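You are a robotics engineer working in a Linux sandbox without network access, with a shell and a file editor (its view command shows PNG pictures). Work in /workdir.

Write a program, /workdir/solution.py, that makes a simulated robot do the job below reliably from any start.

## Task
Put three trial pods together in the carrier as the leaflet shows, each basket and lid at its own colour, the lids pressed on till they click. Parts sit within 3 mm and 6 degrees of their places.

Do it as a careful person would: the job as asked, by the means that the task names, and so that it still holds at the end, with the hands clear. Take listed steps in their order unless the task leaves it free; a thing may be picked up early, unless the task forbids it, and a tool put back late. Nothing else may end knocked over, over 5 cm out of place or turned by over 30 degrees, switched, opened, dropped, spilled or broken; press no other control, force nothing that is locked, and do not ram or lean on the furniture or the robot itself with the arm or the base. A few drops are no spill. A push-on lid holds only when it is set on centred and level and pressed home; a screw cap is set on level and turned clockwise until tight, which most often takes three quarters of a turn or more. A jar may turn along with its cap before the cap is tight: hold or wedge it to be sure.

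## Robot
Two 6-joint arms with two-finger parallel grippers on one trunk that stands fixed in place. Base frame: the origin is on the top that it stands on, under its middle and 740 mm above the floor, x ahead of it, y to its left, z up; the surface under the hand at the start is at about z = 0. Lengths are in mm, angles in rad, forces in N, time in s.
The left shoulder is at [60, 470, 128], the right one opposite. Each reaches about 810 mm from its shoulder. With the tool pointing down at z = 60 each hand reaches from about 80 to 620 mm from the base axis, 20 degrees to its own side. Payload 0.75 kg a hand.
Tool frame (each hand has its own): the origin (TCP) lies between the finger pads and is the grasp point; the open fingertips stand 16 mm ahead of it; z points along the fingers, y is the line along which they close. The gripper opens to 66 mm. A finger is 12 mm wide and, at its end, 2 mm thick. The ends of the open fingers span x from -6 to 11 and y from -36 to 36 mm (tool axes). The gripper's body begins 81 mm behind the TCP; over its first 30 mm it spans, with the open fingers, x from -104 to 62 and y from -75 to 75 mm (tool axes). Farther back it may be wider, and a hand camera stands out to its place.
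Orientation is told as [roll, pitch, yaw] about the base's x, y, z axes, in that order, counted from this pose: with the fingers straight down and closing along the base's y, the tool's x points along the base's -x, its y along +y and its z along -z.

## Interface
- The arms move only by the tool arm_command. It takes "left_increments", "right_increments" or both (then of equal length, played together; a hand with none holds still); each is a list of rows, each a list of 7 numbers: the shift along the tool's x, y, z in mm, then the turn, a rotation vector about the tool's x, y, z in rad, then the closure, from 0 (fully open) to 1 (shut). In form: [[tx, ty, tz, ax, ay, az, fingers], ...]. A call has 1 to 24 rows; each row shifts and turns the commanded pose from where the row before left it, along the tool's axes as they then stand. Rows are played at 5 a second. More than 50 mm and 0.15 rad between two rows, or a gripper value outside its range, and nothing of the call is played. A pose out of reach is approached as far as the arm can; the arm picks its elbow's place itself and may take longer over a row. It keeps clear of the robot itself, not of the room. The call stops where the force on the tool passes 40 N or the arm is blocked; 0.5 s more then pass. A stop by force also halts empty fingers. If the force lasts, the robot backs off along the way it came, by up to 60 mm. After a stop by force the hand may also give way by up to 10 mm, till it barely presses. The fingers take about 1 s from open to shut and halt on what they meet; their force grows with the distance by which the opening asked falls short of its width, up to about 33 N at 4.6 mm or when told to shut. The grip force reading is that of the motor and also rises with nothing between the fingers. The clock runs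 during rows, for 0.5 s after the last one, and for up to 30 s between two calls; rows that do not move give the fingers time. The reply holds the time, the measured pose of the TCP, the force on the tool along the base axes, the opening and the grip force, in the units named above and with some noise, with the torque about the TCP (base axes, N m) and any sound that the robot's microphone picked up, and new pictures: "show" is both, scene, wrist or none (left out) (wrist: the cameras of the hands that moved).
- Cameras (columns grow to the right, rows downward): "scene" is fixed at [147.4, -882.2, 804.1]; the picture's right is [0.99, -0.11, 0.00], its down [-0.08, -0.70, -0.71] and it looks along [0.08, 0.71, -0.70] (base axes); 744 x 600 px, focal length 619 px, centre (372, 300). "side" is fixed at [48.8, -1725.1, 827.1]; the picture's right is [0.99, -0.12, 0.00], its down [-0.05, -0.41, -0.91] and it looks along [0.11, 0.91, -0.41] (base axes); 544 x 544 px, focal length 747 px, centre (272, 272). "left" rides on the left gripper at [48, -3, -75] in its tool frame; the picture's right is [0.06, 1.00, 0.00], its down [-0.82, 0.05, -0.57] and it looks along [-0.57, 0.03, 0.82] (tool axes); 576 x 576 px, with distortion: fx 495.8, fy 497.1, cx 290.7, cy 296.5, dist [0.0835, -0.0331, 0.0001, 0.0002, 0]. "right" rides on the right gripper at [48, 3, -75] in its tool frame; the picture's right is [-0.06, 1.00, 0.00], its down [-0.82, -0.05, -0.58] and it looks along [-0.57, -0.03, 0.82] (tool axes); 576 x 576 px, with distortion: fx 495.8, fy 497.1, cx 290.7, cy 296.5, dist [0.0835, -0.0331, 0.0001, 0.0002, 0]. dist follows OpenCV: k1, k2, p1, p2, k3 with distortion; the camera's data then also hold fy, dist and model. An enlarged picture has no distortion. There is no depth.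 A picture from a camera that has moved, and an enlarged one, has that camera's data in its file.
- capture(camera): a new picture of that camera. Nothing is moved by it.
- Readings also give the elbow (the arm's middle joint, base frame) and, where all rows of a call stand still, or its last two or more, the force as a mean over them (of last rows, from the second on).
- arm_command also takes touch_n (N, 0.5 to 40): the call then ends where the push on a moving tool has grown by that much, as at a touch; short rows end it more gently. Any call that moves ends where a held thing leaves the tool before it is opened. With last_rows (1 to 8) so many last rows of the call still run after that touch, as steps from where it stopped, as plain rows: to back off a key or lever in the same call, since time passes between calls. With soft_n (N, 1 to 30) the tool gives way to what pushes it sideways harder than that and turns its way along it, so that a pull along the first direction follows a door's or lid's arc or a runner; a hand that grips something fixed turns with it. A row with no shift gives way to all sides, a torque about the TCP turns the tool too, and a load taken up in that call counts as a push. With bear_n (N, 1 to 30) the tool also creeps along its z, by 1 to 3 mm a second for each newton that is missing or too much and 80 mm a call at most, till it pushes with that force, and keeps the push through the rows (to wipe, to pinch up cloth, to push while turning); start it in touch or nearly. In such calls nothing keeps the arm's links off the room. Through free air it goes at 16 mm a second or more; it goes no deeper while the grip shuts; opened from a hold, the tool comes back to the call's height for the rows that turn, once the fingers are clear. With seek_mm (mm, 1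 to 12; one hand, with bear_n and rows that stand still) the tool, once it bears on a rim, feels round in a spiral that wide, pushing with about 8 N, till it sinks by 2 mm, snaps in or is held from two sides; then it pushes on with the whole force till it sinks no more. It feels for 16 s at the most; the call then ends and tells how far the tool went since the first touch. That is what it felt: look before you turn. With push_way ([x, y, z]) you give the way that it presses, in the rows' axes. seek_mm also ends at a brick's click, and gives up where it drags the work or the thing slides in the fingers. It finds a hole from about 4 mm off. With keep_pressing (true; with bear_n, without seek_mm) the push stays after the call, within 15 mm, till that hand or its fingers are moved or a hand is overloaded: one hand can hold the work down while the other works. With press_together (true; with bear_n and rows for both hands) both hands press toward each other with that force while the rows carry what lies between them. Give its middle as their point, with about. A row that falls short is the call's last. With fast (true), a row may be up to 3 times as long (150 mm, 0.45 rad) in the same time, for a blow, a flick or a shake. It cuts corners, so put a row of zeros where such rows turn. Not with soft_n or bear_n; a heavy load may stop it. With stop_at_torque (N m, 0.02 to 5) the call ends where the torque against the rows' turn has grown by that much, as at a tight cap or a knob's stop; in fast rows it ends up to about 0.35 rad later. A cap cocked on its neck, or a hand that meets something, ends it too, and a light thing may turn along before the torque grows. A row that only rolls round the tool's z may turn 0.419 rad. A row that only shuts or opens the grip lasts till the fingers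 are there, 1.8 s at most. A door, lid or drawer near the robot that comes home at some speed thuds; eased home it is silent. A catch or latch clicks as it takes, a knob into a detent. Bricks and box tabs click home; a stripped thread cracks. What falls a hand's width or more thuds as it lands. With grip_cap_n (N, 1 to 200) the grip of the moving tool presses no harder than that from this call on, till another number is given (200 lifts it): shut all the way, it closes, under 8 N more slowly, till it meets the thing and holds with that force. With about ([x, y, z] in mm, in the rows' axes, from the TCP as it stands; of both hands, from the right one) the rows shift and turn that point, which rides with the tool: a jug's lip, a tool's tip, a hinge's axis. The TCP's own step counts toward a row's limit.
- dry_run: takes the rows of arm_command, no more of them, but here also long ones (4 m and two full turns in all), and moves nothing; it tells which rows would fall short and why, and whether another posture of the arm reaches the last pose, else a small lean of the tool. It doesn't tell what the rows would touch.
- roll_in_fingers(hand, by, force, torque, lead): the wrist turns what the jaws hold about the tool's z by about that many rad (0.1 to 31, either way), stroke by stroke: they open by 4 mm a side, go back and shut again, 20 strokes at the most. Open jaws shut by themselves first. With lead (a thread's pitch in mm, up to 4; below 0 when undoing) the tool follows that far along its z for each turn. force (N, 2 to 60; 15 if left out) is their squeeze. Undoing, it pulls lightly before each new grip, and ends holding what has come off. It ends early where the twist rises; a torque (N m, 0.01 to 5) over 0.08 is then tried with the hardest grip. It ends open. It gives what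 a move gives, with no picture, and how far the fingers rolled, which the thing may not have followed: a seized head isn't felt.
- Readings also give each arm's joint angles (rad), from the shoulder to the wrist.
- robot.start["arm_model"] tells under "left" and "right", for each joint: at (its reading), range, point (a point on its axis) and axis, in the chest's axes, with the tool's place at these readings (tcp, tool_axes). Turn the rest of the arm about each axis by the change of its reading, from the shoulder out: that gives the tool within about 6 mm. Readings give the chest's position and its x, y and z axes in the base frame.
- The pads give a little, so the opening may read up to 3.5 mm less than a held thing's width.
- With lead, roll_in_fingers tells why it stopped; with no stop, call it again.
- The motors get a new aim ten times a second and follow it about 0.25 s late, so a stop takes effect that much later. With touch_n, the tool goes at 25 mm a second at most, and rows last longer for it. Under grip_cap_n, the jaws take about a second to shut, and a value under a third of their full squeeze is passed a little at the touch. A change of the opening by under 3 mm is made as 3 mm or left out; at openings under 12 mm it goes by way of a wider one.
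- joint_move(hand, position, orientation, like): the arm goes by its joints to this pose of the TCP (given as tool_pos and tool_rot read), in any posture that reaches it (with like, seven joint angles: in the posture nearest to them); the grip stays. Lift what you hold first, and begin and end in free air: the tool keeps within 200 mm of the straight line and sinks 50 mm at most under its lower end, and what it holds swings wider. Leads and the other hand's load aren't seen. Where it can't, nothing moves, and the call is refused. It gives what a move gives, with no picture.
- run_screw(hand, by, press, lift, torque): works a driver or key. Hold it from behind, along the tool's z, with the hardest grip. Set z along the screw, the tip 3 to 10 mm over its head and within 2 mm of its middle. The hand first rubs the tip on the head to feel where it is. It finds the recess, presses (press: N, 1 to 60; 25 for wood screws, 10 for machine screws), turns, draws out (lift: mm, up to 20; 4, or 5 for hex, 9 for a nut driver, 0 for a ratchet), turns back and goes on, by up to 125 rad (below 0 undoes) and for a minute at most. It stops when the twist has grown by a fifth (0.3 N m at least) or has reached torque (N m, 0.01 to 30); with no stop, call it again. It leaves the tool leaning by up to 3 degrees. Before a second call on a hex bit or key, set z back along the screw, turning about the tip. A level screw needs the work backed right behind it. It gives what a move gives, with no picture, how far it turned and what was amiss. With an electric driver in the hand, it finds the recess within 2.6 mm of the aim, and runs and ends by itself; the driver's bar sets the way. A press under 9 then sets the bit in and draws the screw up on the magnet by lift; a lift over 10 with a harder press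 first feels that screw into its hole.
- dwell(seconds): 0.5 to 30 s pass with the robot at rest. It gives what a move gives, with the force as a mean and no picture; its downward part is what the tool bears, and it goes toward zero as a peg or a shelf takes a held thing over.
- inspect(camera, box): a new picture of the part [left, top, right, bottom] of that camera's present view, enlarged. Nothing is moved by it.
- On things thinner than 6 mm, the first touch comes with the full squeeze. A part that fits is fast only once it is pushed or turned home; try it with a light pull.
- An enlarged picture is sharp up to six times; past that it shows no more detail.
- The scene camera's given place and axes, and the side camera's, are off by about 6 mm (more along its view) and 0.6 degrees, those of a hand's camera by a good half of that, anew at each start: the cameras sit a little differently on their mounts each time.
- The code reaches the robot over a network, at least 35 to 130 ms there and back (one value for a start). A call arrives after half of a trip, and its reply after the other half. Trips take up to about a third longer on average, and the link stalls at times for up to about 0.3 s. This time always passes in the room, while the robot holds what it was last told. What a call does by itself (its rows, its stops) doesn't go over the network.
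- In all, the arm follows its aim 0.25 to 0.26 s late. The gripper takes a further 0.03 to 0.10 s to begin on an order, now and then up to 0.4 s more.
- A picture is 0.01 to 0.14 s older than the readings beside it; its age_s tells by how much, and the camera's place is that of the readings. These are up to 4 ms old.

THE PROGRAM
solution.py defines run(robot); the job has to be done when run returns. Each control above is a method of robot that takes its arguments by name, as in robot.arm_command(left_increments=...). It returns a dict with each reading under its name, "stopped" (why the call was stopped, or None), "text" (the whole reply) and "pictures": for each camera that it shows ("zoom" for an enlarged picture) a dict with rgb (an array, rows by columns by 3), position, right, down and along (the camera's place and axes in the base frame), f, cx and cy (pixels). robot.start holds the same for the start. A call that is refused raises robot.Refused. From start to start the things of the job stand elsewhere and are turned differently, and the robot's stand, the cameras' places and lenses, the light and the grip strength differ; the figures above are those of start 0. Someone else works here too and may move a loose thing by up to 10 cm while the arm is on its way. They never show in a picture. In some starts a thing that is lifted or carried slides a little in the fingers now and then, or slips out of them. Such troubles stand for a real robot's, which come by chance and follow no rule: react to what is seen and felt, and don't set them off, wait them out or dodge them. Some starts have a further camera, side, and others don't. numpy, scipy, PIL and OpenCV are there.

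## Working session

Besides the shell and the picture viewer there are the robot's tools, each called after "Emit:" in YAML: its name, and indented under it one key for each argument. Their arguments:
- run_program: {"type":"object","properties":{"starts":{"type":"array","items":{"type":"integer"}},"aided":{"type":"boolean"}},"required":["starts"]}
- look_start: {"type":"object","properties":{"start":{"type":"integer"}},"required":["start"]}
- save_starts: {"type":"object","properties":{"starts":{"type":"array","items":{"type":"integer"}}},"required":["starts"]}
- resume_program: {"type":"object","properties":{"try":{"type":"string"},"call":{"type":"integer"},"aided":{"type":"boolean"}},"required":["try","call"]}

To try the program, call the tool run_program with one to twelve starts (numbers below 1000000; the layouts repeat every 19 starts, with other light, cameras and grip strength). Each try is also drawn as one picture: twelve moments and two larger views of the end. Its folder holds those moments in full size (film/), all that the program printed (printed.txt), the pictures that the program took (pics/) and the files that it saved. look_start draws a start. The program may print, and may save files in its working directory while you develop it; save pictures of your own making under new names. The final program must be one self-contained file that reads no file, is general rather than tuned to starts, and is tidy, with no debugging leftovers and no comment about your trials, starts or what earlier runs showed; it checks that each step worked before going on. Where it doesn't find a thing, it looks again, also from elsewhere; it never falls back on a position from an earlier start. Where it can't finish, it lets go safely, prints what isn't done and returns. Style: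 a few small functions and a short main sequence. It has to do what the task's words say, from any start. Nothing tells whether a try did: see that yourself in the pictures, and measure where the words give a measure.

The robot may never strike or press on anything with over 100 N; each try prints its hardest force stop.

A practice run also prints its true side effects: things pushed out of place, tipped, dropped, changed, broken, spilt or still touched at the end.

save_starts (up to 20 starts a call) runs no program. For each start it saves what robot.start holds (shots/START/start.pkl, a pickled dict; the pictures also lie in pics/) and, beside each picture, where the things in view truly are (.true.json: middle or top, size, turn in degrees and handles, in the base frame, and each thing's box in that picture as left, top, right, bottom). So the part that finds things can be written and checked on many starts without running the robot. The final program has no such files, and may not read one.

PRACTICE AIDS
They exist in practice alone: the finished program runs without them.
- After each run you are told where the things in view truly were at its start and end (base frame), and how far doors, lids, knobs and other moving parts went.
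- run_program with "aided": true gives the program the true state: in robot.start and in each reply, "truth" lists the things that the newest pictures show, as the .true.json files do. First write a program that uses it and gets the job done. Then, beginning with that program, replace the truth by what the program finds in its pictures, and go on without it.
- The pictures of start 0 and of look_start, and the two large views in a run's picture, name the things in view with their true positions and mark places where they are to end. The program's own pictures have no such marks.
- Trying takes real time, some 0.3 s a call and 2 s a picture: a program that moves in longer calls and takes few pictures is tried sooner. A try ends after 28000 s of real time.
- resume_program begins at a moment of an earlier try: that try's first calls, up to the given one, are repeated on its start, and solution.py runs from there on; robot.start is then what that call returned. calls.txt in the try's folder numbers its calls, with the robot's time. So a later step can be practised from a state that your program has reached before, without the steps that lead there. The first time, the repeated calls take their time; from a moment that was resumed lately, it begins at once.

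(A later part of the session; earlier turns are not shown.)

View /workdir/tmp/m502.png

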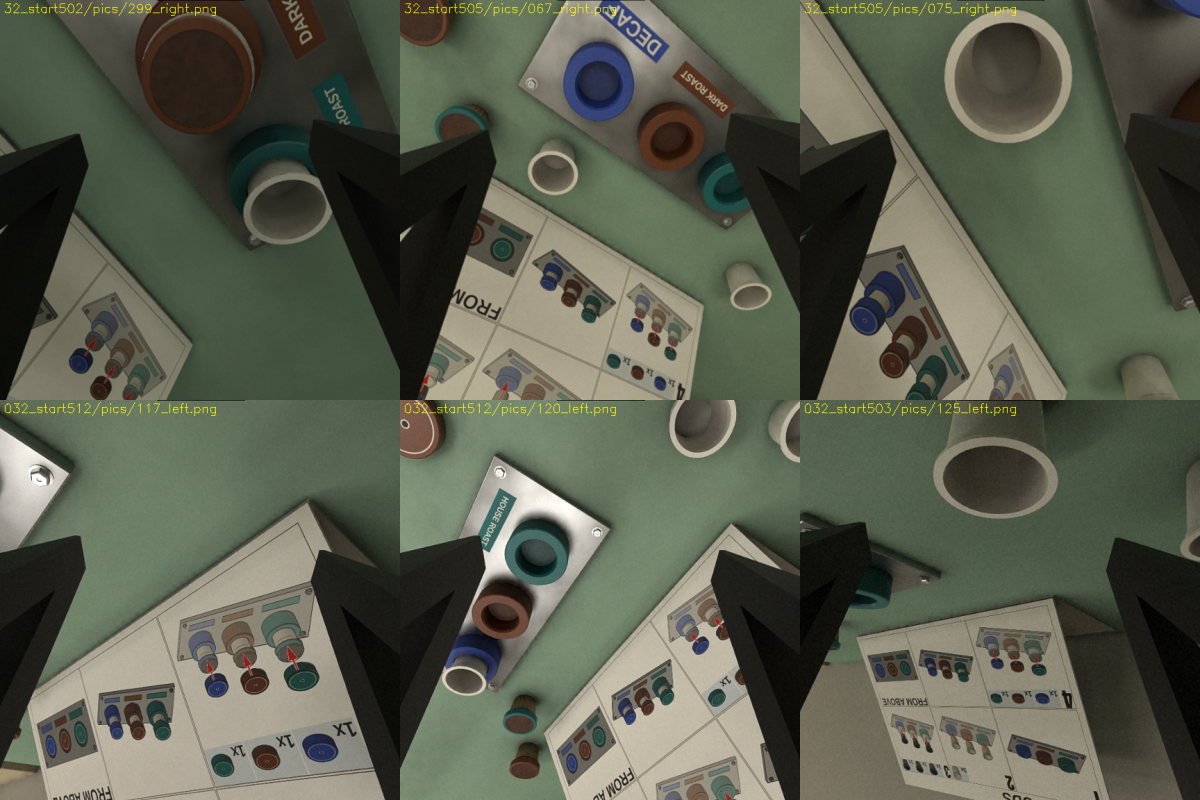

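Emit:
run_program:
  starts: [513,514,515,516,517,518,519,7301,48211,90417,350009,777123]

```text
start 513: the program ran to its end; ended at 708 s after 485 calls; force stops 0; side effects: none; picture: runs/033_start513/film.png
truly, at the start (base frame, mm): empty pod cup middle [249.0, 83.0, 22.0], turned -6.0 degrees; teal filter basket middle [420.0, -407.0, 21.0], turned 126.0 degrees; empty pod cup middle [337.0, 173.0, 22.0], turned -41.0 degrees; brown filter basket middle [392.0, -541.0, 21.0], turned -172.0 degrees; empty pod cup middle [515.0, 258.0, 22.0], turned 177.0 degrees; blue filter basket middle [294.0, -342.0, 21.0], turned 45.0 degrees; teal pod lid middle [129.0, -118.0, 8.0], turned 9.0 degrees; brown pod lid middle [245.0, -17.0, 8.0], turned 9.0 degrees; blue pod lid middle [227.0, -101.0, 8.0], turned 156.0 degrees; pod leaflet middle [619.0, -116.0, 133.0], turned -76.0 degrees
truly, at the end (base frame, mm): empty pod cup middle [410.0, -190.0, 36.0], turned -37.0 degrees; teal filter basket middle [411.0, -9.0, 47.0], turned -180.0 degrees; empty pod cup middle [410.0, -100.0, 36.0], turned -53.0 degrees; brown filter basket middle [410.0, -99.0, 47.0], turned -116.0 degrees; empty pod cup middle [411.0, -10.0, 36.0], turned 151.0 degrees; blue filter basket middle [410.0, -189.0, 47.0], turned 55.0 degrees; teal pod lid middle [411.0, -10.0, 62.0], turned -13.0 degrees; brown pod lid middle [410.0, -100.0, 62.0], turned -12.0 degrees; blue pod lid middle [410.0, -190.0, 62.0], turned 129.0 degrees
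The blue pod is done.
The brown pod is done.
The teal pod is done.

start 514: the program ran to its end; ended at 604 s after 434 calls; force stops 0; side effects: none; picture: runs/033_start514/film.png
truly, at the start (base frame, mm): empty pod cup middle [239.0, 222.0, 22.0], turned 174.0 degrees; teal filter basket middle [411.0, -319.0, 21.0], turned 152.0 degrees; empty pod cup middle [376.0, 228.0, 22.0], turned 161.0 degrees; brown filter basket middle [304.0, -319.0, 21.0], turned 20.0 degrees; empty pod cup middle [410.0, 105.0, 22.0], turned -154.0 degrees; blue filter basket middle [158.0, -338.0, 21.0], turned -88.0 degrees; teal pod lid middle [117.0, -221.0, 8.0], turned 126.0 degrees; brown pod lid middle [131.0, 97.0, 8.0], turned 35.0 degrees; blue pod lid middle [112.0, -67.0, 8.0], turned 55.0 degrees; pod leaflet middle [568.0, -55.0, 133.0], turned -89.0 degrees
truly, at the end (base frame, mm): empty pod cup middle [310.0, -100.0, 36.0], turned 160.0 degrees; teal filter basket middle [311.0, -11.0, 47.0], turned -166.0 degrees; empty pod cup middle [310.0, -10.0, 36.0], turned 135.0 degrees; brown filter basket middle [310.0, -100.0, 47.0], turned 43.0 degrees; empty pod cup middle [310.0, -190.0, 36.0], turned -162.0 degrees; blue filter basket middle [309.0, -191.0, 47.0], turned -93.0 degrees; teal pod lid middle [310.0, -10.0, 62.0], turned 110.0 degrees; brown pod lid middle [310.0, -100.0, 63.0], turned 6.0 degrees; blue pod lid middle [310.0, -190.0, 62.0], turned 15.0 degrees
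The blue pod is done.
The brown pod is done.
The teal pod is done.

start 515: the program ran to its end; ended at 662 s after 467 calls; force stops 0; side effects: none; picture: runs/033_start515/film.png
truly, at the start (base frame, mm): empty pod cup middle [381.0, 102.0, 22.0], turned -149.0 degrees; teal filter basket middle [481.0, -219.0, 21.0], turned 138.0 degrees; empty pod cup middle [432.0, 224.0, 22.0], turned 52.0 degrees; brown filter basket middle [433.0, -324.0, 21.0], turned -77.0 degrees; empty pod cup middle [208.0, 131.0, 22.0], turned -81.0 degrees; blue filter basket middle [292.0, -351.0, 21.0], turned 56.0 degrees; teal pod lid middle [161.0, -119.0, 8.0], turned -20.0 degrees; brown pod lid middle [247.0, 36.0, 8.0], turned 10.0 degrees; blue pod lid middle [263.0, -54.0, 8.0], turned -18.0 degrees; pod leaflet middle [661.0, -180.0, 133.0], turned -90.0 degrees
truly, at the end (base frame, mm): empty pod cup middle [410.0, -190.0, 36.0], turned -171.0 degrees; teal filter basket middle [411.0, -10.0, 47.0], turned -170.0 degrees; empty pod cup middle [410.0, -9.0, 36.0], turned 30.0 degrees; brown filter basket middle [409.0, -100.0, 47.0], turned -54.0 degrees; empty pod cup middle [410.0, -100.0, 36.0], turned -74.0 degrees; blue filter basket middle [409.0, -190.0, 47.0], turned 66.0 degrees; teal pod lid middle [410.0, -9.0, 63.0], turned -42.0 degrees; brown pod lid middle [410.0, -101.0, 63.0], turned -13.0 degrees; blue pod lid middle [410.0, -190.0, 62.0], turned -47.0 degrees
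Trouble: the blue lid is not where it was
The blue pod is done.
The brown pod is done.
The teal pod is done.

start 516: the program ran to its end; ended at 645 s after 453 calls; force stops 0; side effects: none; picture: runs/033_start516/film.png
truly, at the start (base frame, mm): empty pod cup middle [249.0, 214.0, 22.0], turned 68.0 degrees; teal filter basket middle [384.0, -334.0, 21.0], turned -3.0 degrees; empty pod cup middle [445.0, 361.0, 22.0], turned -35.0 degrees; brown filter basket middle [340.0, -430.0, 21.0], turned 39.0 degrees; empty pod cup middle [380.0, 142.0, 22.0], turned -96.0 degrees; blue filter basket middle [275.0, -251.0, 21.0], turned 136.0 degrees; teal pod lid middle [119.0, -201.0, 8.0], turned -27.0 degrees; brown pod lid middle [109.0, 64.0, 8.0], turned 23.0 degrees; blue pod lid middle [130.0, -42.0, 8.0], turned -85.0 degrees; pod leaflet middle [561.0, -103.0, 133.0], turned -95.0 degrees
truly, at the end (base frame, mm): empty pod cup middle [310.0, -50.0, 36.0], turned 57.0 degrees; teal filter basket middle [310.0, 40.0, 47.0], turned 41.0 degrees; empty pod cup middle [310.0, 40.0, 36.0], turned -75.0 degrees; brown filter basket middle [310.0, -49.0, 47.0], turned 89.0 degrees; empty pod cup middle [311.0, -140.0, 36.0], turned -122.0 degrees; blue filter basket middle [310.0, -139.0, 47.0], turned 144.0 degrees; teal pod lid middle [310.0, 40.0, 63.0], turned -40.0 degrees; brown pod lid middle [310.0, -49.0, 63.0], turned -2.0 degrees; blue pod lid middle [311.0, -140.0, 63.0], turned -116.0 degrees
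Trouble: the empty cup is not where it was
The blue pod is done.
The brown pod is done.
The teal pod is done.

start 517: the program ran to its end; ended at 676 s after 475 calls; force stops 0; side effects: none; picture: runs/033_start517/film.png
truly, at the start (base frame, mm): empty pod cup middle [177.0, 159.0, 22.0], turned 147.0 degrees; teal filter basket middle [304.0, -257.0, 21.0], turned 75.0 degrees; empty pod cup middle [337.0, -55.0, 22.0], turned 141.0 degrees; brown filter basket middle [362.0, -410.0, 21.0], turned -163.0 degrees; empty pod cup middle [285.0, 230.0, 22.0], turned 62.0 degrees; blue filter basket middle [126.0, -242.0, 21.0], turned -176.0 degrees; teal pod lid middle [37.0, -173.0, 8.0], turned 80.0 degrees; brown pod lid middle [116.0, 64.0, 8.0], turned -17.0 degrees; blue pod lid middle [55.0, -96.0, 8.0], turned 5.0 degrees; pod leaflet middle [508.0, -74.0, 133.0], turned -89.0 degrees
truly, at the end (base frame, mm): empty pod cup middle [260.0, -51.0, 36.0], turned 150.0 degrees; teal filter basket middle [260.0, 41.0, 47.0], turned 102.0 degrees; empty pod cup middle [260.0, -140.0, 36.0], turned -166.0 degrees; brown filter basket middle [260.0, -51.0, 47.0], turned -107.0 degrees; empty pod cup middle [260.0, 40.0, 36.0], turned 40.0 degrees; blue filter basket middle [260.0, -139.0, 47.0], turned 166.0 degrees; teal pod lid middle [260.0, 40.0, 62.0], turned 53.0 degrees; brown pod lid middle [260.0, -51.0, 62.0], turned -37.0 degrees; blue pod lid middle [260.0, -140.0, 63.0], turned -26.0 degrees
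The blue pod is done.
The brown pod is done.
The teal pod is done.

start 518: the program ran to its end; ended at 601 s after 439 calls; force stops 0; side effects: none; picture: runs/033_start518/film.png
truly, at the start (base frame, mm): empty pod cup middle [388.0, 100.0, 22.0], turned 142.0 degrees; teal filter basket middle [465.0, -315.0, 21.0], turned 116.0 degrees; empty pod cup middle [182.0, -89.0, 22.0], turned -80.0 degrees; brown filter basket middle [459.0, -430.0, 21.0], turned -17.0 degrees; empty pod cup middle [304.0, 196.0, 22.0], turned 77.0 degrees; blue filter basket middle [378.0, -356.0, 21.0], turned 35.0 degrees; teal pod lid middle [263.0, -176.0, 8.0], turned -5.0 degrees; brown pod lid middle [290.0, 31.0, 8.0], turned 29.0 degrees; blue pod lid middle [294.0, -58.0, 8.0], turned -20.0 degrees; pod leaflet middle [666.0, -33.0, 133.0], turned -87.0 degrees
truly, at the end (base frame, mm): empty pod cup middle [410.0, -100.0, 36.0], turned 131.0 degrees; teal filter basket middle [410.0, -10.0, 47.0], turned 148.0 degrees; empty pod cup middle [410.0, -190.0, 36.0], turned -114.0 degrees; brown filter basket middle [410.0, -100.0, 47.0], turned 25.0 degrees; empty pod cup middle [410.0, -10.0, 36.0], turned 71.0 degrees; blue filter basket middle [410.0, -190.0, 47.0], turned 55.0 degrees; teal pod lid middle [410.0, -10.0, 63.0], turned -8.0 degrees; brown pod lid middle [410.0, -100.0, 63.0], turned 59.0 degrees; blue pod lid middle [410.0, -190.0, 62.0], turned 9.0 degrees
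The blue pod is done.
The brown pod is done.
The teal pod is done.

start 519: the program ran to its end; ended at 741 s after 507 calls; force stops 0; side effects: none; picture: runs/033_start519/film.png
truly, at the start (base frame, mm): empty pod cup middle [402.0, 245.0, 22.0], turned -9.0 degrees; teal filter basket middle [456.0, -266.0, 21.0], turned -177.0 degrees; empty pod cup middle [452.0, 124.0, 22.0], turned -112.0 degrees; brown filter basket middle [389.0, -391.0, 21.0], turned 103.0 degrees; empty pod cup middle [296.0, 290.0, 22.0], turned 37.0 degrees; blue filter basket middle [337.0, -246.0, 21.0], turned 92.0 degrees; teal pod lid middle [135.0, -140.0, 8.0], turned -151.0 degrees; brown pod lid middle [115.0, 111.0, 8.0], turned 165.0 degrees; blue pod lid middle [191.0, -37.0, 8.0], turned -1.0 degrees; pod leaflet middle [624.0, -71.0, 133.0], turned -89.0 degrees
truly, at the end (base frame, mm): empty pod cup middle [360.0, -50.0, 36.0], turned -33.0 degrees; teal filter basket middle [360.0, 40.0, 47.0], turned -140.0 degrees; empty pod cup middle [360.0, -140.0, 36.0], turned -151.0 degrees; brown filter basket middle [361.0, -49.0, 47.0], turned 147.0 degrees; empty pod cup middle [360.0, 40.0, 36.0], turned 24.0 degrees; teal pod lid middle [360.0, 40.0, 62.0], turned -167.0 degrees; brown pod lid middle [360.0, -50.0, 62.0], turned 140.0 degrees; blue pod lid middle [360.0, -140.0, 62.0], turned -27.0 degrees
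The blue pod is done.
The brown pod is done.
The teal pod is done.

start 7301: the program ran to its end; ended at 591 s after 425 calls; force stops 0; side effects: none; picture: runs/033_start7301/film.png
truly, at the start (base frame, mm): empty pod cup middle [388.0, 100.0, 22.0], turned 142.0 degrees; teal filter basket middle [465.0, -315.0, 21.0], turned 116.0 degrees; empty pod cup middle [182.0, -89.0, 22.0], turned -80.0 degrees; brown filter basket middle [459.0, -430.0, 21.0], turned -17.0 degrees; empty pod cup middle [304.0, 196.0, 22.0], turned 77.0 degrees; blue filter basket middle [378.0, -356.0, 21.0], turned 35.0 degrees; teal pod lid middle [263.0, -176.0, 8.0], turned -5.0 degrees; brown pod lid middle [290.0, 31.0, 8.0], turned 29.0 degrees; blue pod lid middle [294.0, -58.0, 8.0], turned -20.0 degrees; pod leaflet middle [666.0, -33.0, 133.0], turned -87.0 degrees
truly, at the end (base frame, mm): empty pod cup middle [410.0, -100.0, 36.0], turned 133.0 degrees; teal filter basket middle [410.0, -11.0, 47.0], turned 149.0 degrees; empty pod cup middle [410.0, -190.0, 36.0], turned -117.0 degrees; brown filter basket middle [410.0, -100.0, 47.0], turned 26.0 degrees; empty pod cup middle [410.0, -10.0, 36.0], turned 71.0 degrees; blue filter basket middle [410.0, -191.0, 47.0], turned 52.0 degrees; teal pod lid middle [410.0, -10.0, 63.0], turned -8.0 degrees; brown pod lid middle [410.0, -100.0, 63.0], turned 62.0 degrees; blue pod lid middle [410.0, -190.0, 63.0], turned 8.0 degrees
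Trouble: the blue basket is not where it was
The blue pod is done.
The brown pod is done.
The teal pod is done.

start 48211: the program ran to its end; ended at 639 s after 445 calls; force stops 0; side effects: none; picture: runs/033_start48211/film.png
truly, at the start (base frame, mm): empty pod cup middle [357.0, 365.0, 22.0], turned -85.0 degrees; teal filter basket middle [480.0, -337.0, 21.0], turned 142.0 degrees; empty pod cup middle [265.0, 165.0, 22.0], turned -31.0 degrees; brown filter basket middle [188.0, -359.0, 21.0], turned 140.0 degrees; empty pod cup middle [176.0, 241.0, 22.0], turned 167.0 degrees; blue filter basket middle [339.0, -300.0, 21.0], turned 29.0 degrees; teal pod lid middle [80.0, -107.0, 8.0], turned -77.0 degrees; brown pod lid middle [82.0, 89.0, 8.0], turned -28.0 degrees; blue pod lid middle [150.0, -20.0, 8.0], turned -12.0 degrees; pod leaflet middle [548.0, -38.0, 133.0], turned -97.0 degrees
truly, at the end (base frame, mm): empty pod cup middle [310.0, 39.0, 36.0], turned -123.0 degrees; teal filter basket middle [310.0, 39.0, 47.0], turned -133.0 degrees; empty pod cup middle [310.0, -140.0, 36.0], turned -52.0 degrees; brown filter basket middle [310.0, -50.0, 47.0], turned 163.0 degrees; empty pod cup middle [310.0, -50.0, 36.0], turned 164.0 degrees; blue filter basket middle [311.0, -140.0, 47.0], turned 49.0 degrees; teal pod lid middle [310.0, 40.0, 62.0], turned -104.0 degrees; brown pod lid middle [310.0, -50.0, 63.0], turned -57.0 degrees; blue pod lid middle [310.0, -139.0, 63.0], turned -37.0 degrees
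The blue pod is done.
The brown pod is done.
The teal pod is done.

start 90417: the program ran to its end; ended at 676 s after 469 calls; force stops 0; side effects: none; picture: runs/033_start90417/film.png
truly, at the start (base frame, mm): empty pod cup middle [239.0, 18.0, 22.0], turned 11.0 degrees; teal filter basket middle [385.0, -301.0, 21.0], turned 84.0 degrees; empty pod cup middle [289.0, 161.0, 22.0], turned -139.0 degrees; brown filter basket middle [290.0, -390.0, 21.0], turned 16.0 degrees; empty pod cup middle [509.0, 187.0, 22.0], turned -21.0 degrees; blue filter basket middle [305.0, -289.0, 21.0], turned -101.0 degrees; teal pod lid middle [198.0, -228.0, 8.0], turned 139.0 degrees; brown pod lid middle [175.0, 143.0, 8.0], turned 109.0 degrees; blue pod lid middle [139.0, 47.0, 8.0], turned -106.0 degrees; pod leaflet middle [597.0, -82.0, 133.0], turned -93.0 degrees
truly, at the end (base frame, mm): empty pod cup middle [360.0, -140.0, 36.0], turned -9.0 degrees; teal filter basket middle [361.0, 40.0, 47.0], turned 116.0 degrees; empty pod cup middle [360.0, -50.0, 36.0], turned -144.0 degrees; brown filter basket middle [360.0, -50.0, 47.0], turned 51.0 degrees; empty pod cup middle [360.0, 40.0, 36.0], turned -36.0 degrees; blue filter basket middle [360.0, -141.0, 47.0], turned -88.0 degrees; teal pod lid middle [360.0, 40.0, 63.0], turned 139.0 degrees; brown pod lid middle [360.0, -51.0, 63.0], turned 120.0 degrees; blue pod lid middle [360.0, -140.0, 62.0], turned -140.0 degrees
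Trouble: the empty cup is not where it was
The blue pod is done.
The brown pod is done.
The teal pod is done.

start 350009: the program ran to its end; ended at 644 s after 444 calls; force stops 0; side effects: none; picture: runs/033_start350009/film.png
truly, at the start (base frame, mm): empty pod cup middle [237.0, 234.0, 22.0], turned -107.0 degrees; teal filter basket middle [404.0, -282.0, 21.0], turned -179.0 degrees; empty pod cup middle [355.0, 173.0, 22.0], turned -28.0 degrees; brown filter basket middle [335.0, -486.0, 21.0], turned 125.0 degrees; empty pod cup middle [177.0, 123.0, 22.0], turned -163.0 degrees; blue filter basket middle [176.0, -345.0, 21.0], turned 169.0 degrees; teal pod lid middle [169.0, -262.0, 8.0], turned 172.0 degrees; brown pod lid middle [111.0, -6.0, 8.0], turned -179.0 degrees; blue pod lid middle [110.0, -181.0, 8.0], turned 176.0 degrees; pod leaflet middle [562.0, -128.0, 133.0], turned -96.0 degrees
truly, at the end (base frame, mm): empty pod cup middle [310.0, -10.0, 36.0], turned -116.0 degrees; teal filter basket middle [311.0, -10.0, 47.0], turned 164.0 degrees; empty pod cup middle [310.0, -100.0, 36.0], turned -50.0 degrees; brown filter basket middle [309.0, -101.0, 47.0], turned -175.0 degrees; empty pod cup middle [310.0, -190.0, 36.0], turned 167.0 degrees; blue filter basket middle [311.0, -190.0, 47.0], turned 168.0 degrees; teal pod lid middle [310.0, -11.0, 63.0], turned 171.0 degrees; brown pod lid middle [310.0, -100.0, 63.0], turned 154.0 degrees; blue pod lid middle [310.0, -190.0, 63.0], turned 144.0 degrees
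The blue pod is done.
The brown pod is done.
The teal pod is done.

start 777123: the program ran to its end; ended at 573 s after 417 calls; force stops 0; side effects: none; picture: runs/033_start777123/film.png
truly, at the start (base frame, mm): empty pod cup middle [177.0, 159.0, 22.0], turned 147.0 degrees; teal filter basket middle [304.0, -257.0, 21.0], turned 75.0 degrees; empty pod cup middle [337.0, -55.0, 22.0], turned 141.0 degrees; brown filter basket middle [362.0, -410.0, 21.0], turned -163.0 degrees; empty pod cup middle [285.0, 230.0, 22.0], turned 62.0 degrees; blue filter basket middle [126.0, -242.0, 21.0], turned -176.0 degrees; teal pod lid middle [37.0, -173.0, 8.0], turned 80.0 degrees; brown pod lid middle [116.0, 64.0, 8.0], turned -17.0 degrees; blue pod lid middle [55.0, -96.0, 8.0], turned 5.0 degrees; pod leaflet middle [508.0, -74.0, 133.0], turned -89.0 degrees
truly, at the end (base frame, mm): empty pod cup middle [260.0, -50.0, 36.0], turned 148.0 degrees; teal filter basket middle [261.0, 40.0, 47.0], turned 103.0 degrees; empty pod cup middle [260.0, -141.0, 36.0], turned 180.0 degrees; brown filter basket middle [260.0, -49.0, 47.0], turned -107.0 degrees; empty pod cup middle [260.0, 40.0, 36.0], turned 42.0 degrees; blue filter basket middle [260.0, -141.0, 47.0], turned 169.0 degrees; teal pod lid middle [260.0, 40.0, 63.0], turned 54.0 degrees; brown pod lid middle [260.0, -49.0, 63.0], turned -36.0 degrees; blue pod lid middle [260.0, -141.0, 62.0], turned -25.0 degrees
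The blue pod is done.
The brown pod is done.
The teal pod is done.
```

```bash
cd /workdir && md5sum solution.py old/solution_032.py runs/032_start501/solution.py runs/033_start519/solution.py && ls runs/033_start519/pics | grep png | sed -n 23,80p | tr '\n' ' '
```

```text
705d5712be5ad00a2a1d894f5999a62b  solution.py
705d5712be5ad00a2a1d894f5999a62b  old/solution_032.py
705d5712be5ad00a2a1d894f5999a62b  runs/032_start501/solution.py
705d5712be5ad00a2a1d894f5999a62b  runs/033_start519/solution.py
060_left.png 062_left.png 075_left.png 084_left.png 104_right.png 109_right.png 112_right.png 124_right.png 132_right.png 149_right.png 162_left.png 166_left.png 169_left.png 181_left.png 188_left.png 204_left.png 211_left.png 215_left.png 217_left.png 227_left.png 234_left.png 249_left.png 259_right.png 261_right.png 270_right.png 276_right.png 293_right.png 298_right.png 303_right.png 305_right.png 314_right.png 319_right.png 335_right.png 340_right.png 344_right.png 346_right.png 358_right.png 362_right.png 378_right.png 383_right.png 385_right.png 396_right.png 402_right.png 418_right.png 435_right.png 442_right.png 445_right.png 457_right.png 463_right.png 480_right.png 497_right.png 503_right.png 505_right.png 517_right.png 522_right.png 537_right.png 554_right.png 
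```

View /workdir/runs/033_start519/film.png

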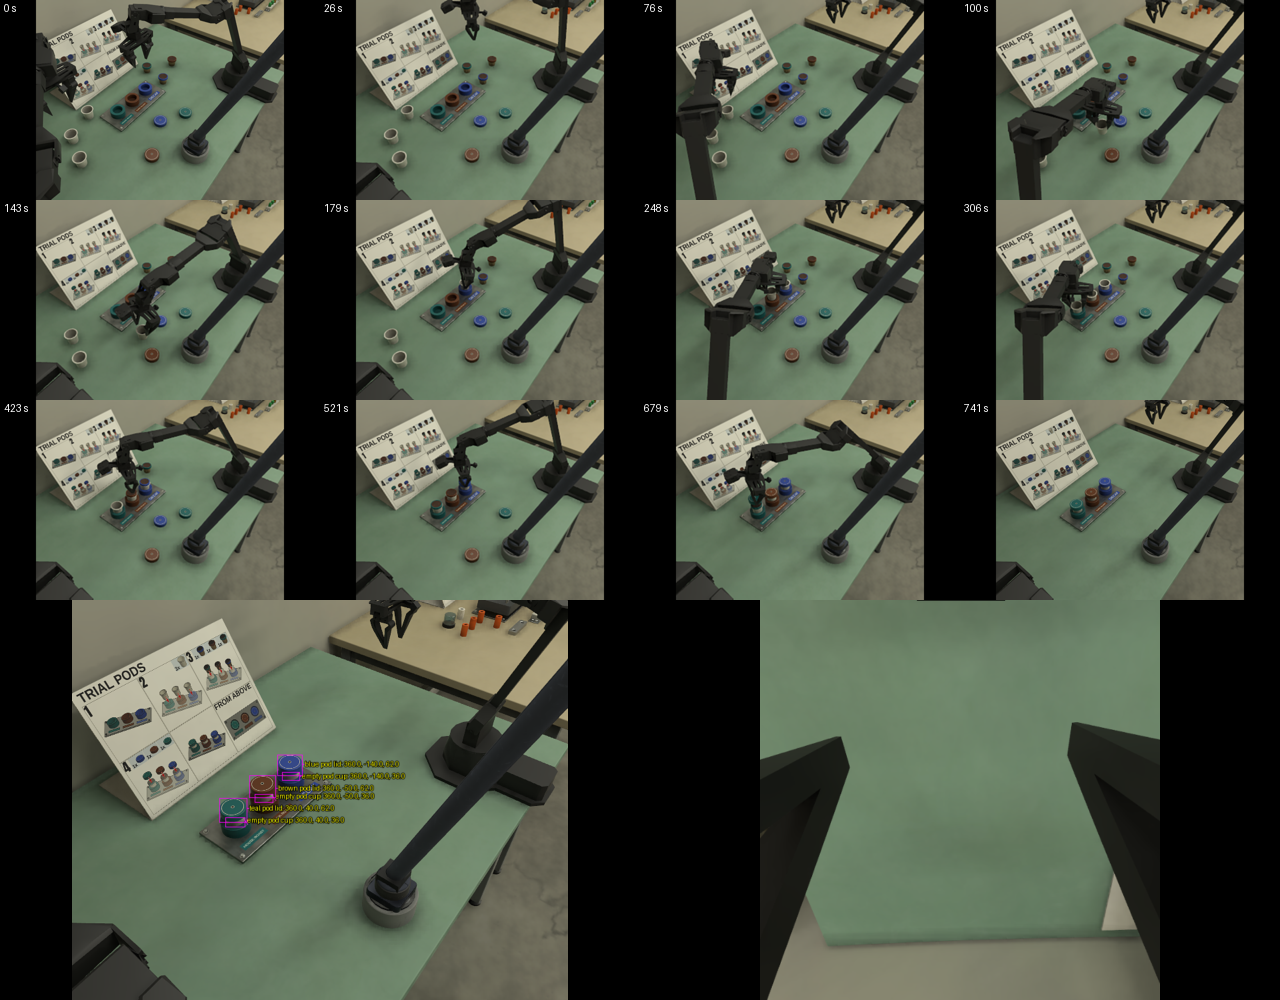

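View /workdir/runs/033_start519/pics/293_right.png

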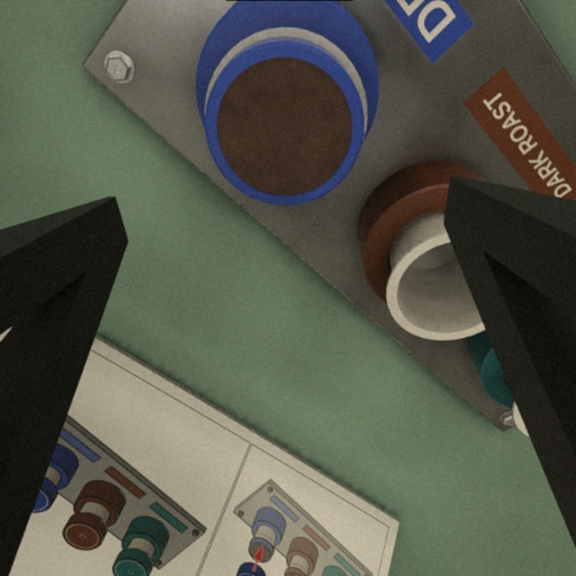

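```bash
cd /workdir && cat runs/03[23]_*/printed.txt | sort | uniq -c; grep -l Trouble runs/03[23]_*/printed.txt | wc -l; ls -d runs/03[23]_* | wc -l
```

```text
     24 The blue pod is done.
     24 The brown pod is done.
     24 The teal pod is done.
      2 Trouble: the blue basket is not where it was
      1 Trouble: the blue lid is not where it was
      5 Trouble: the empty cup is not where it was
8
24
```

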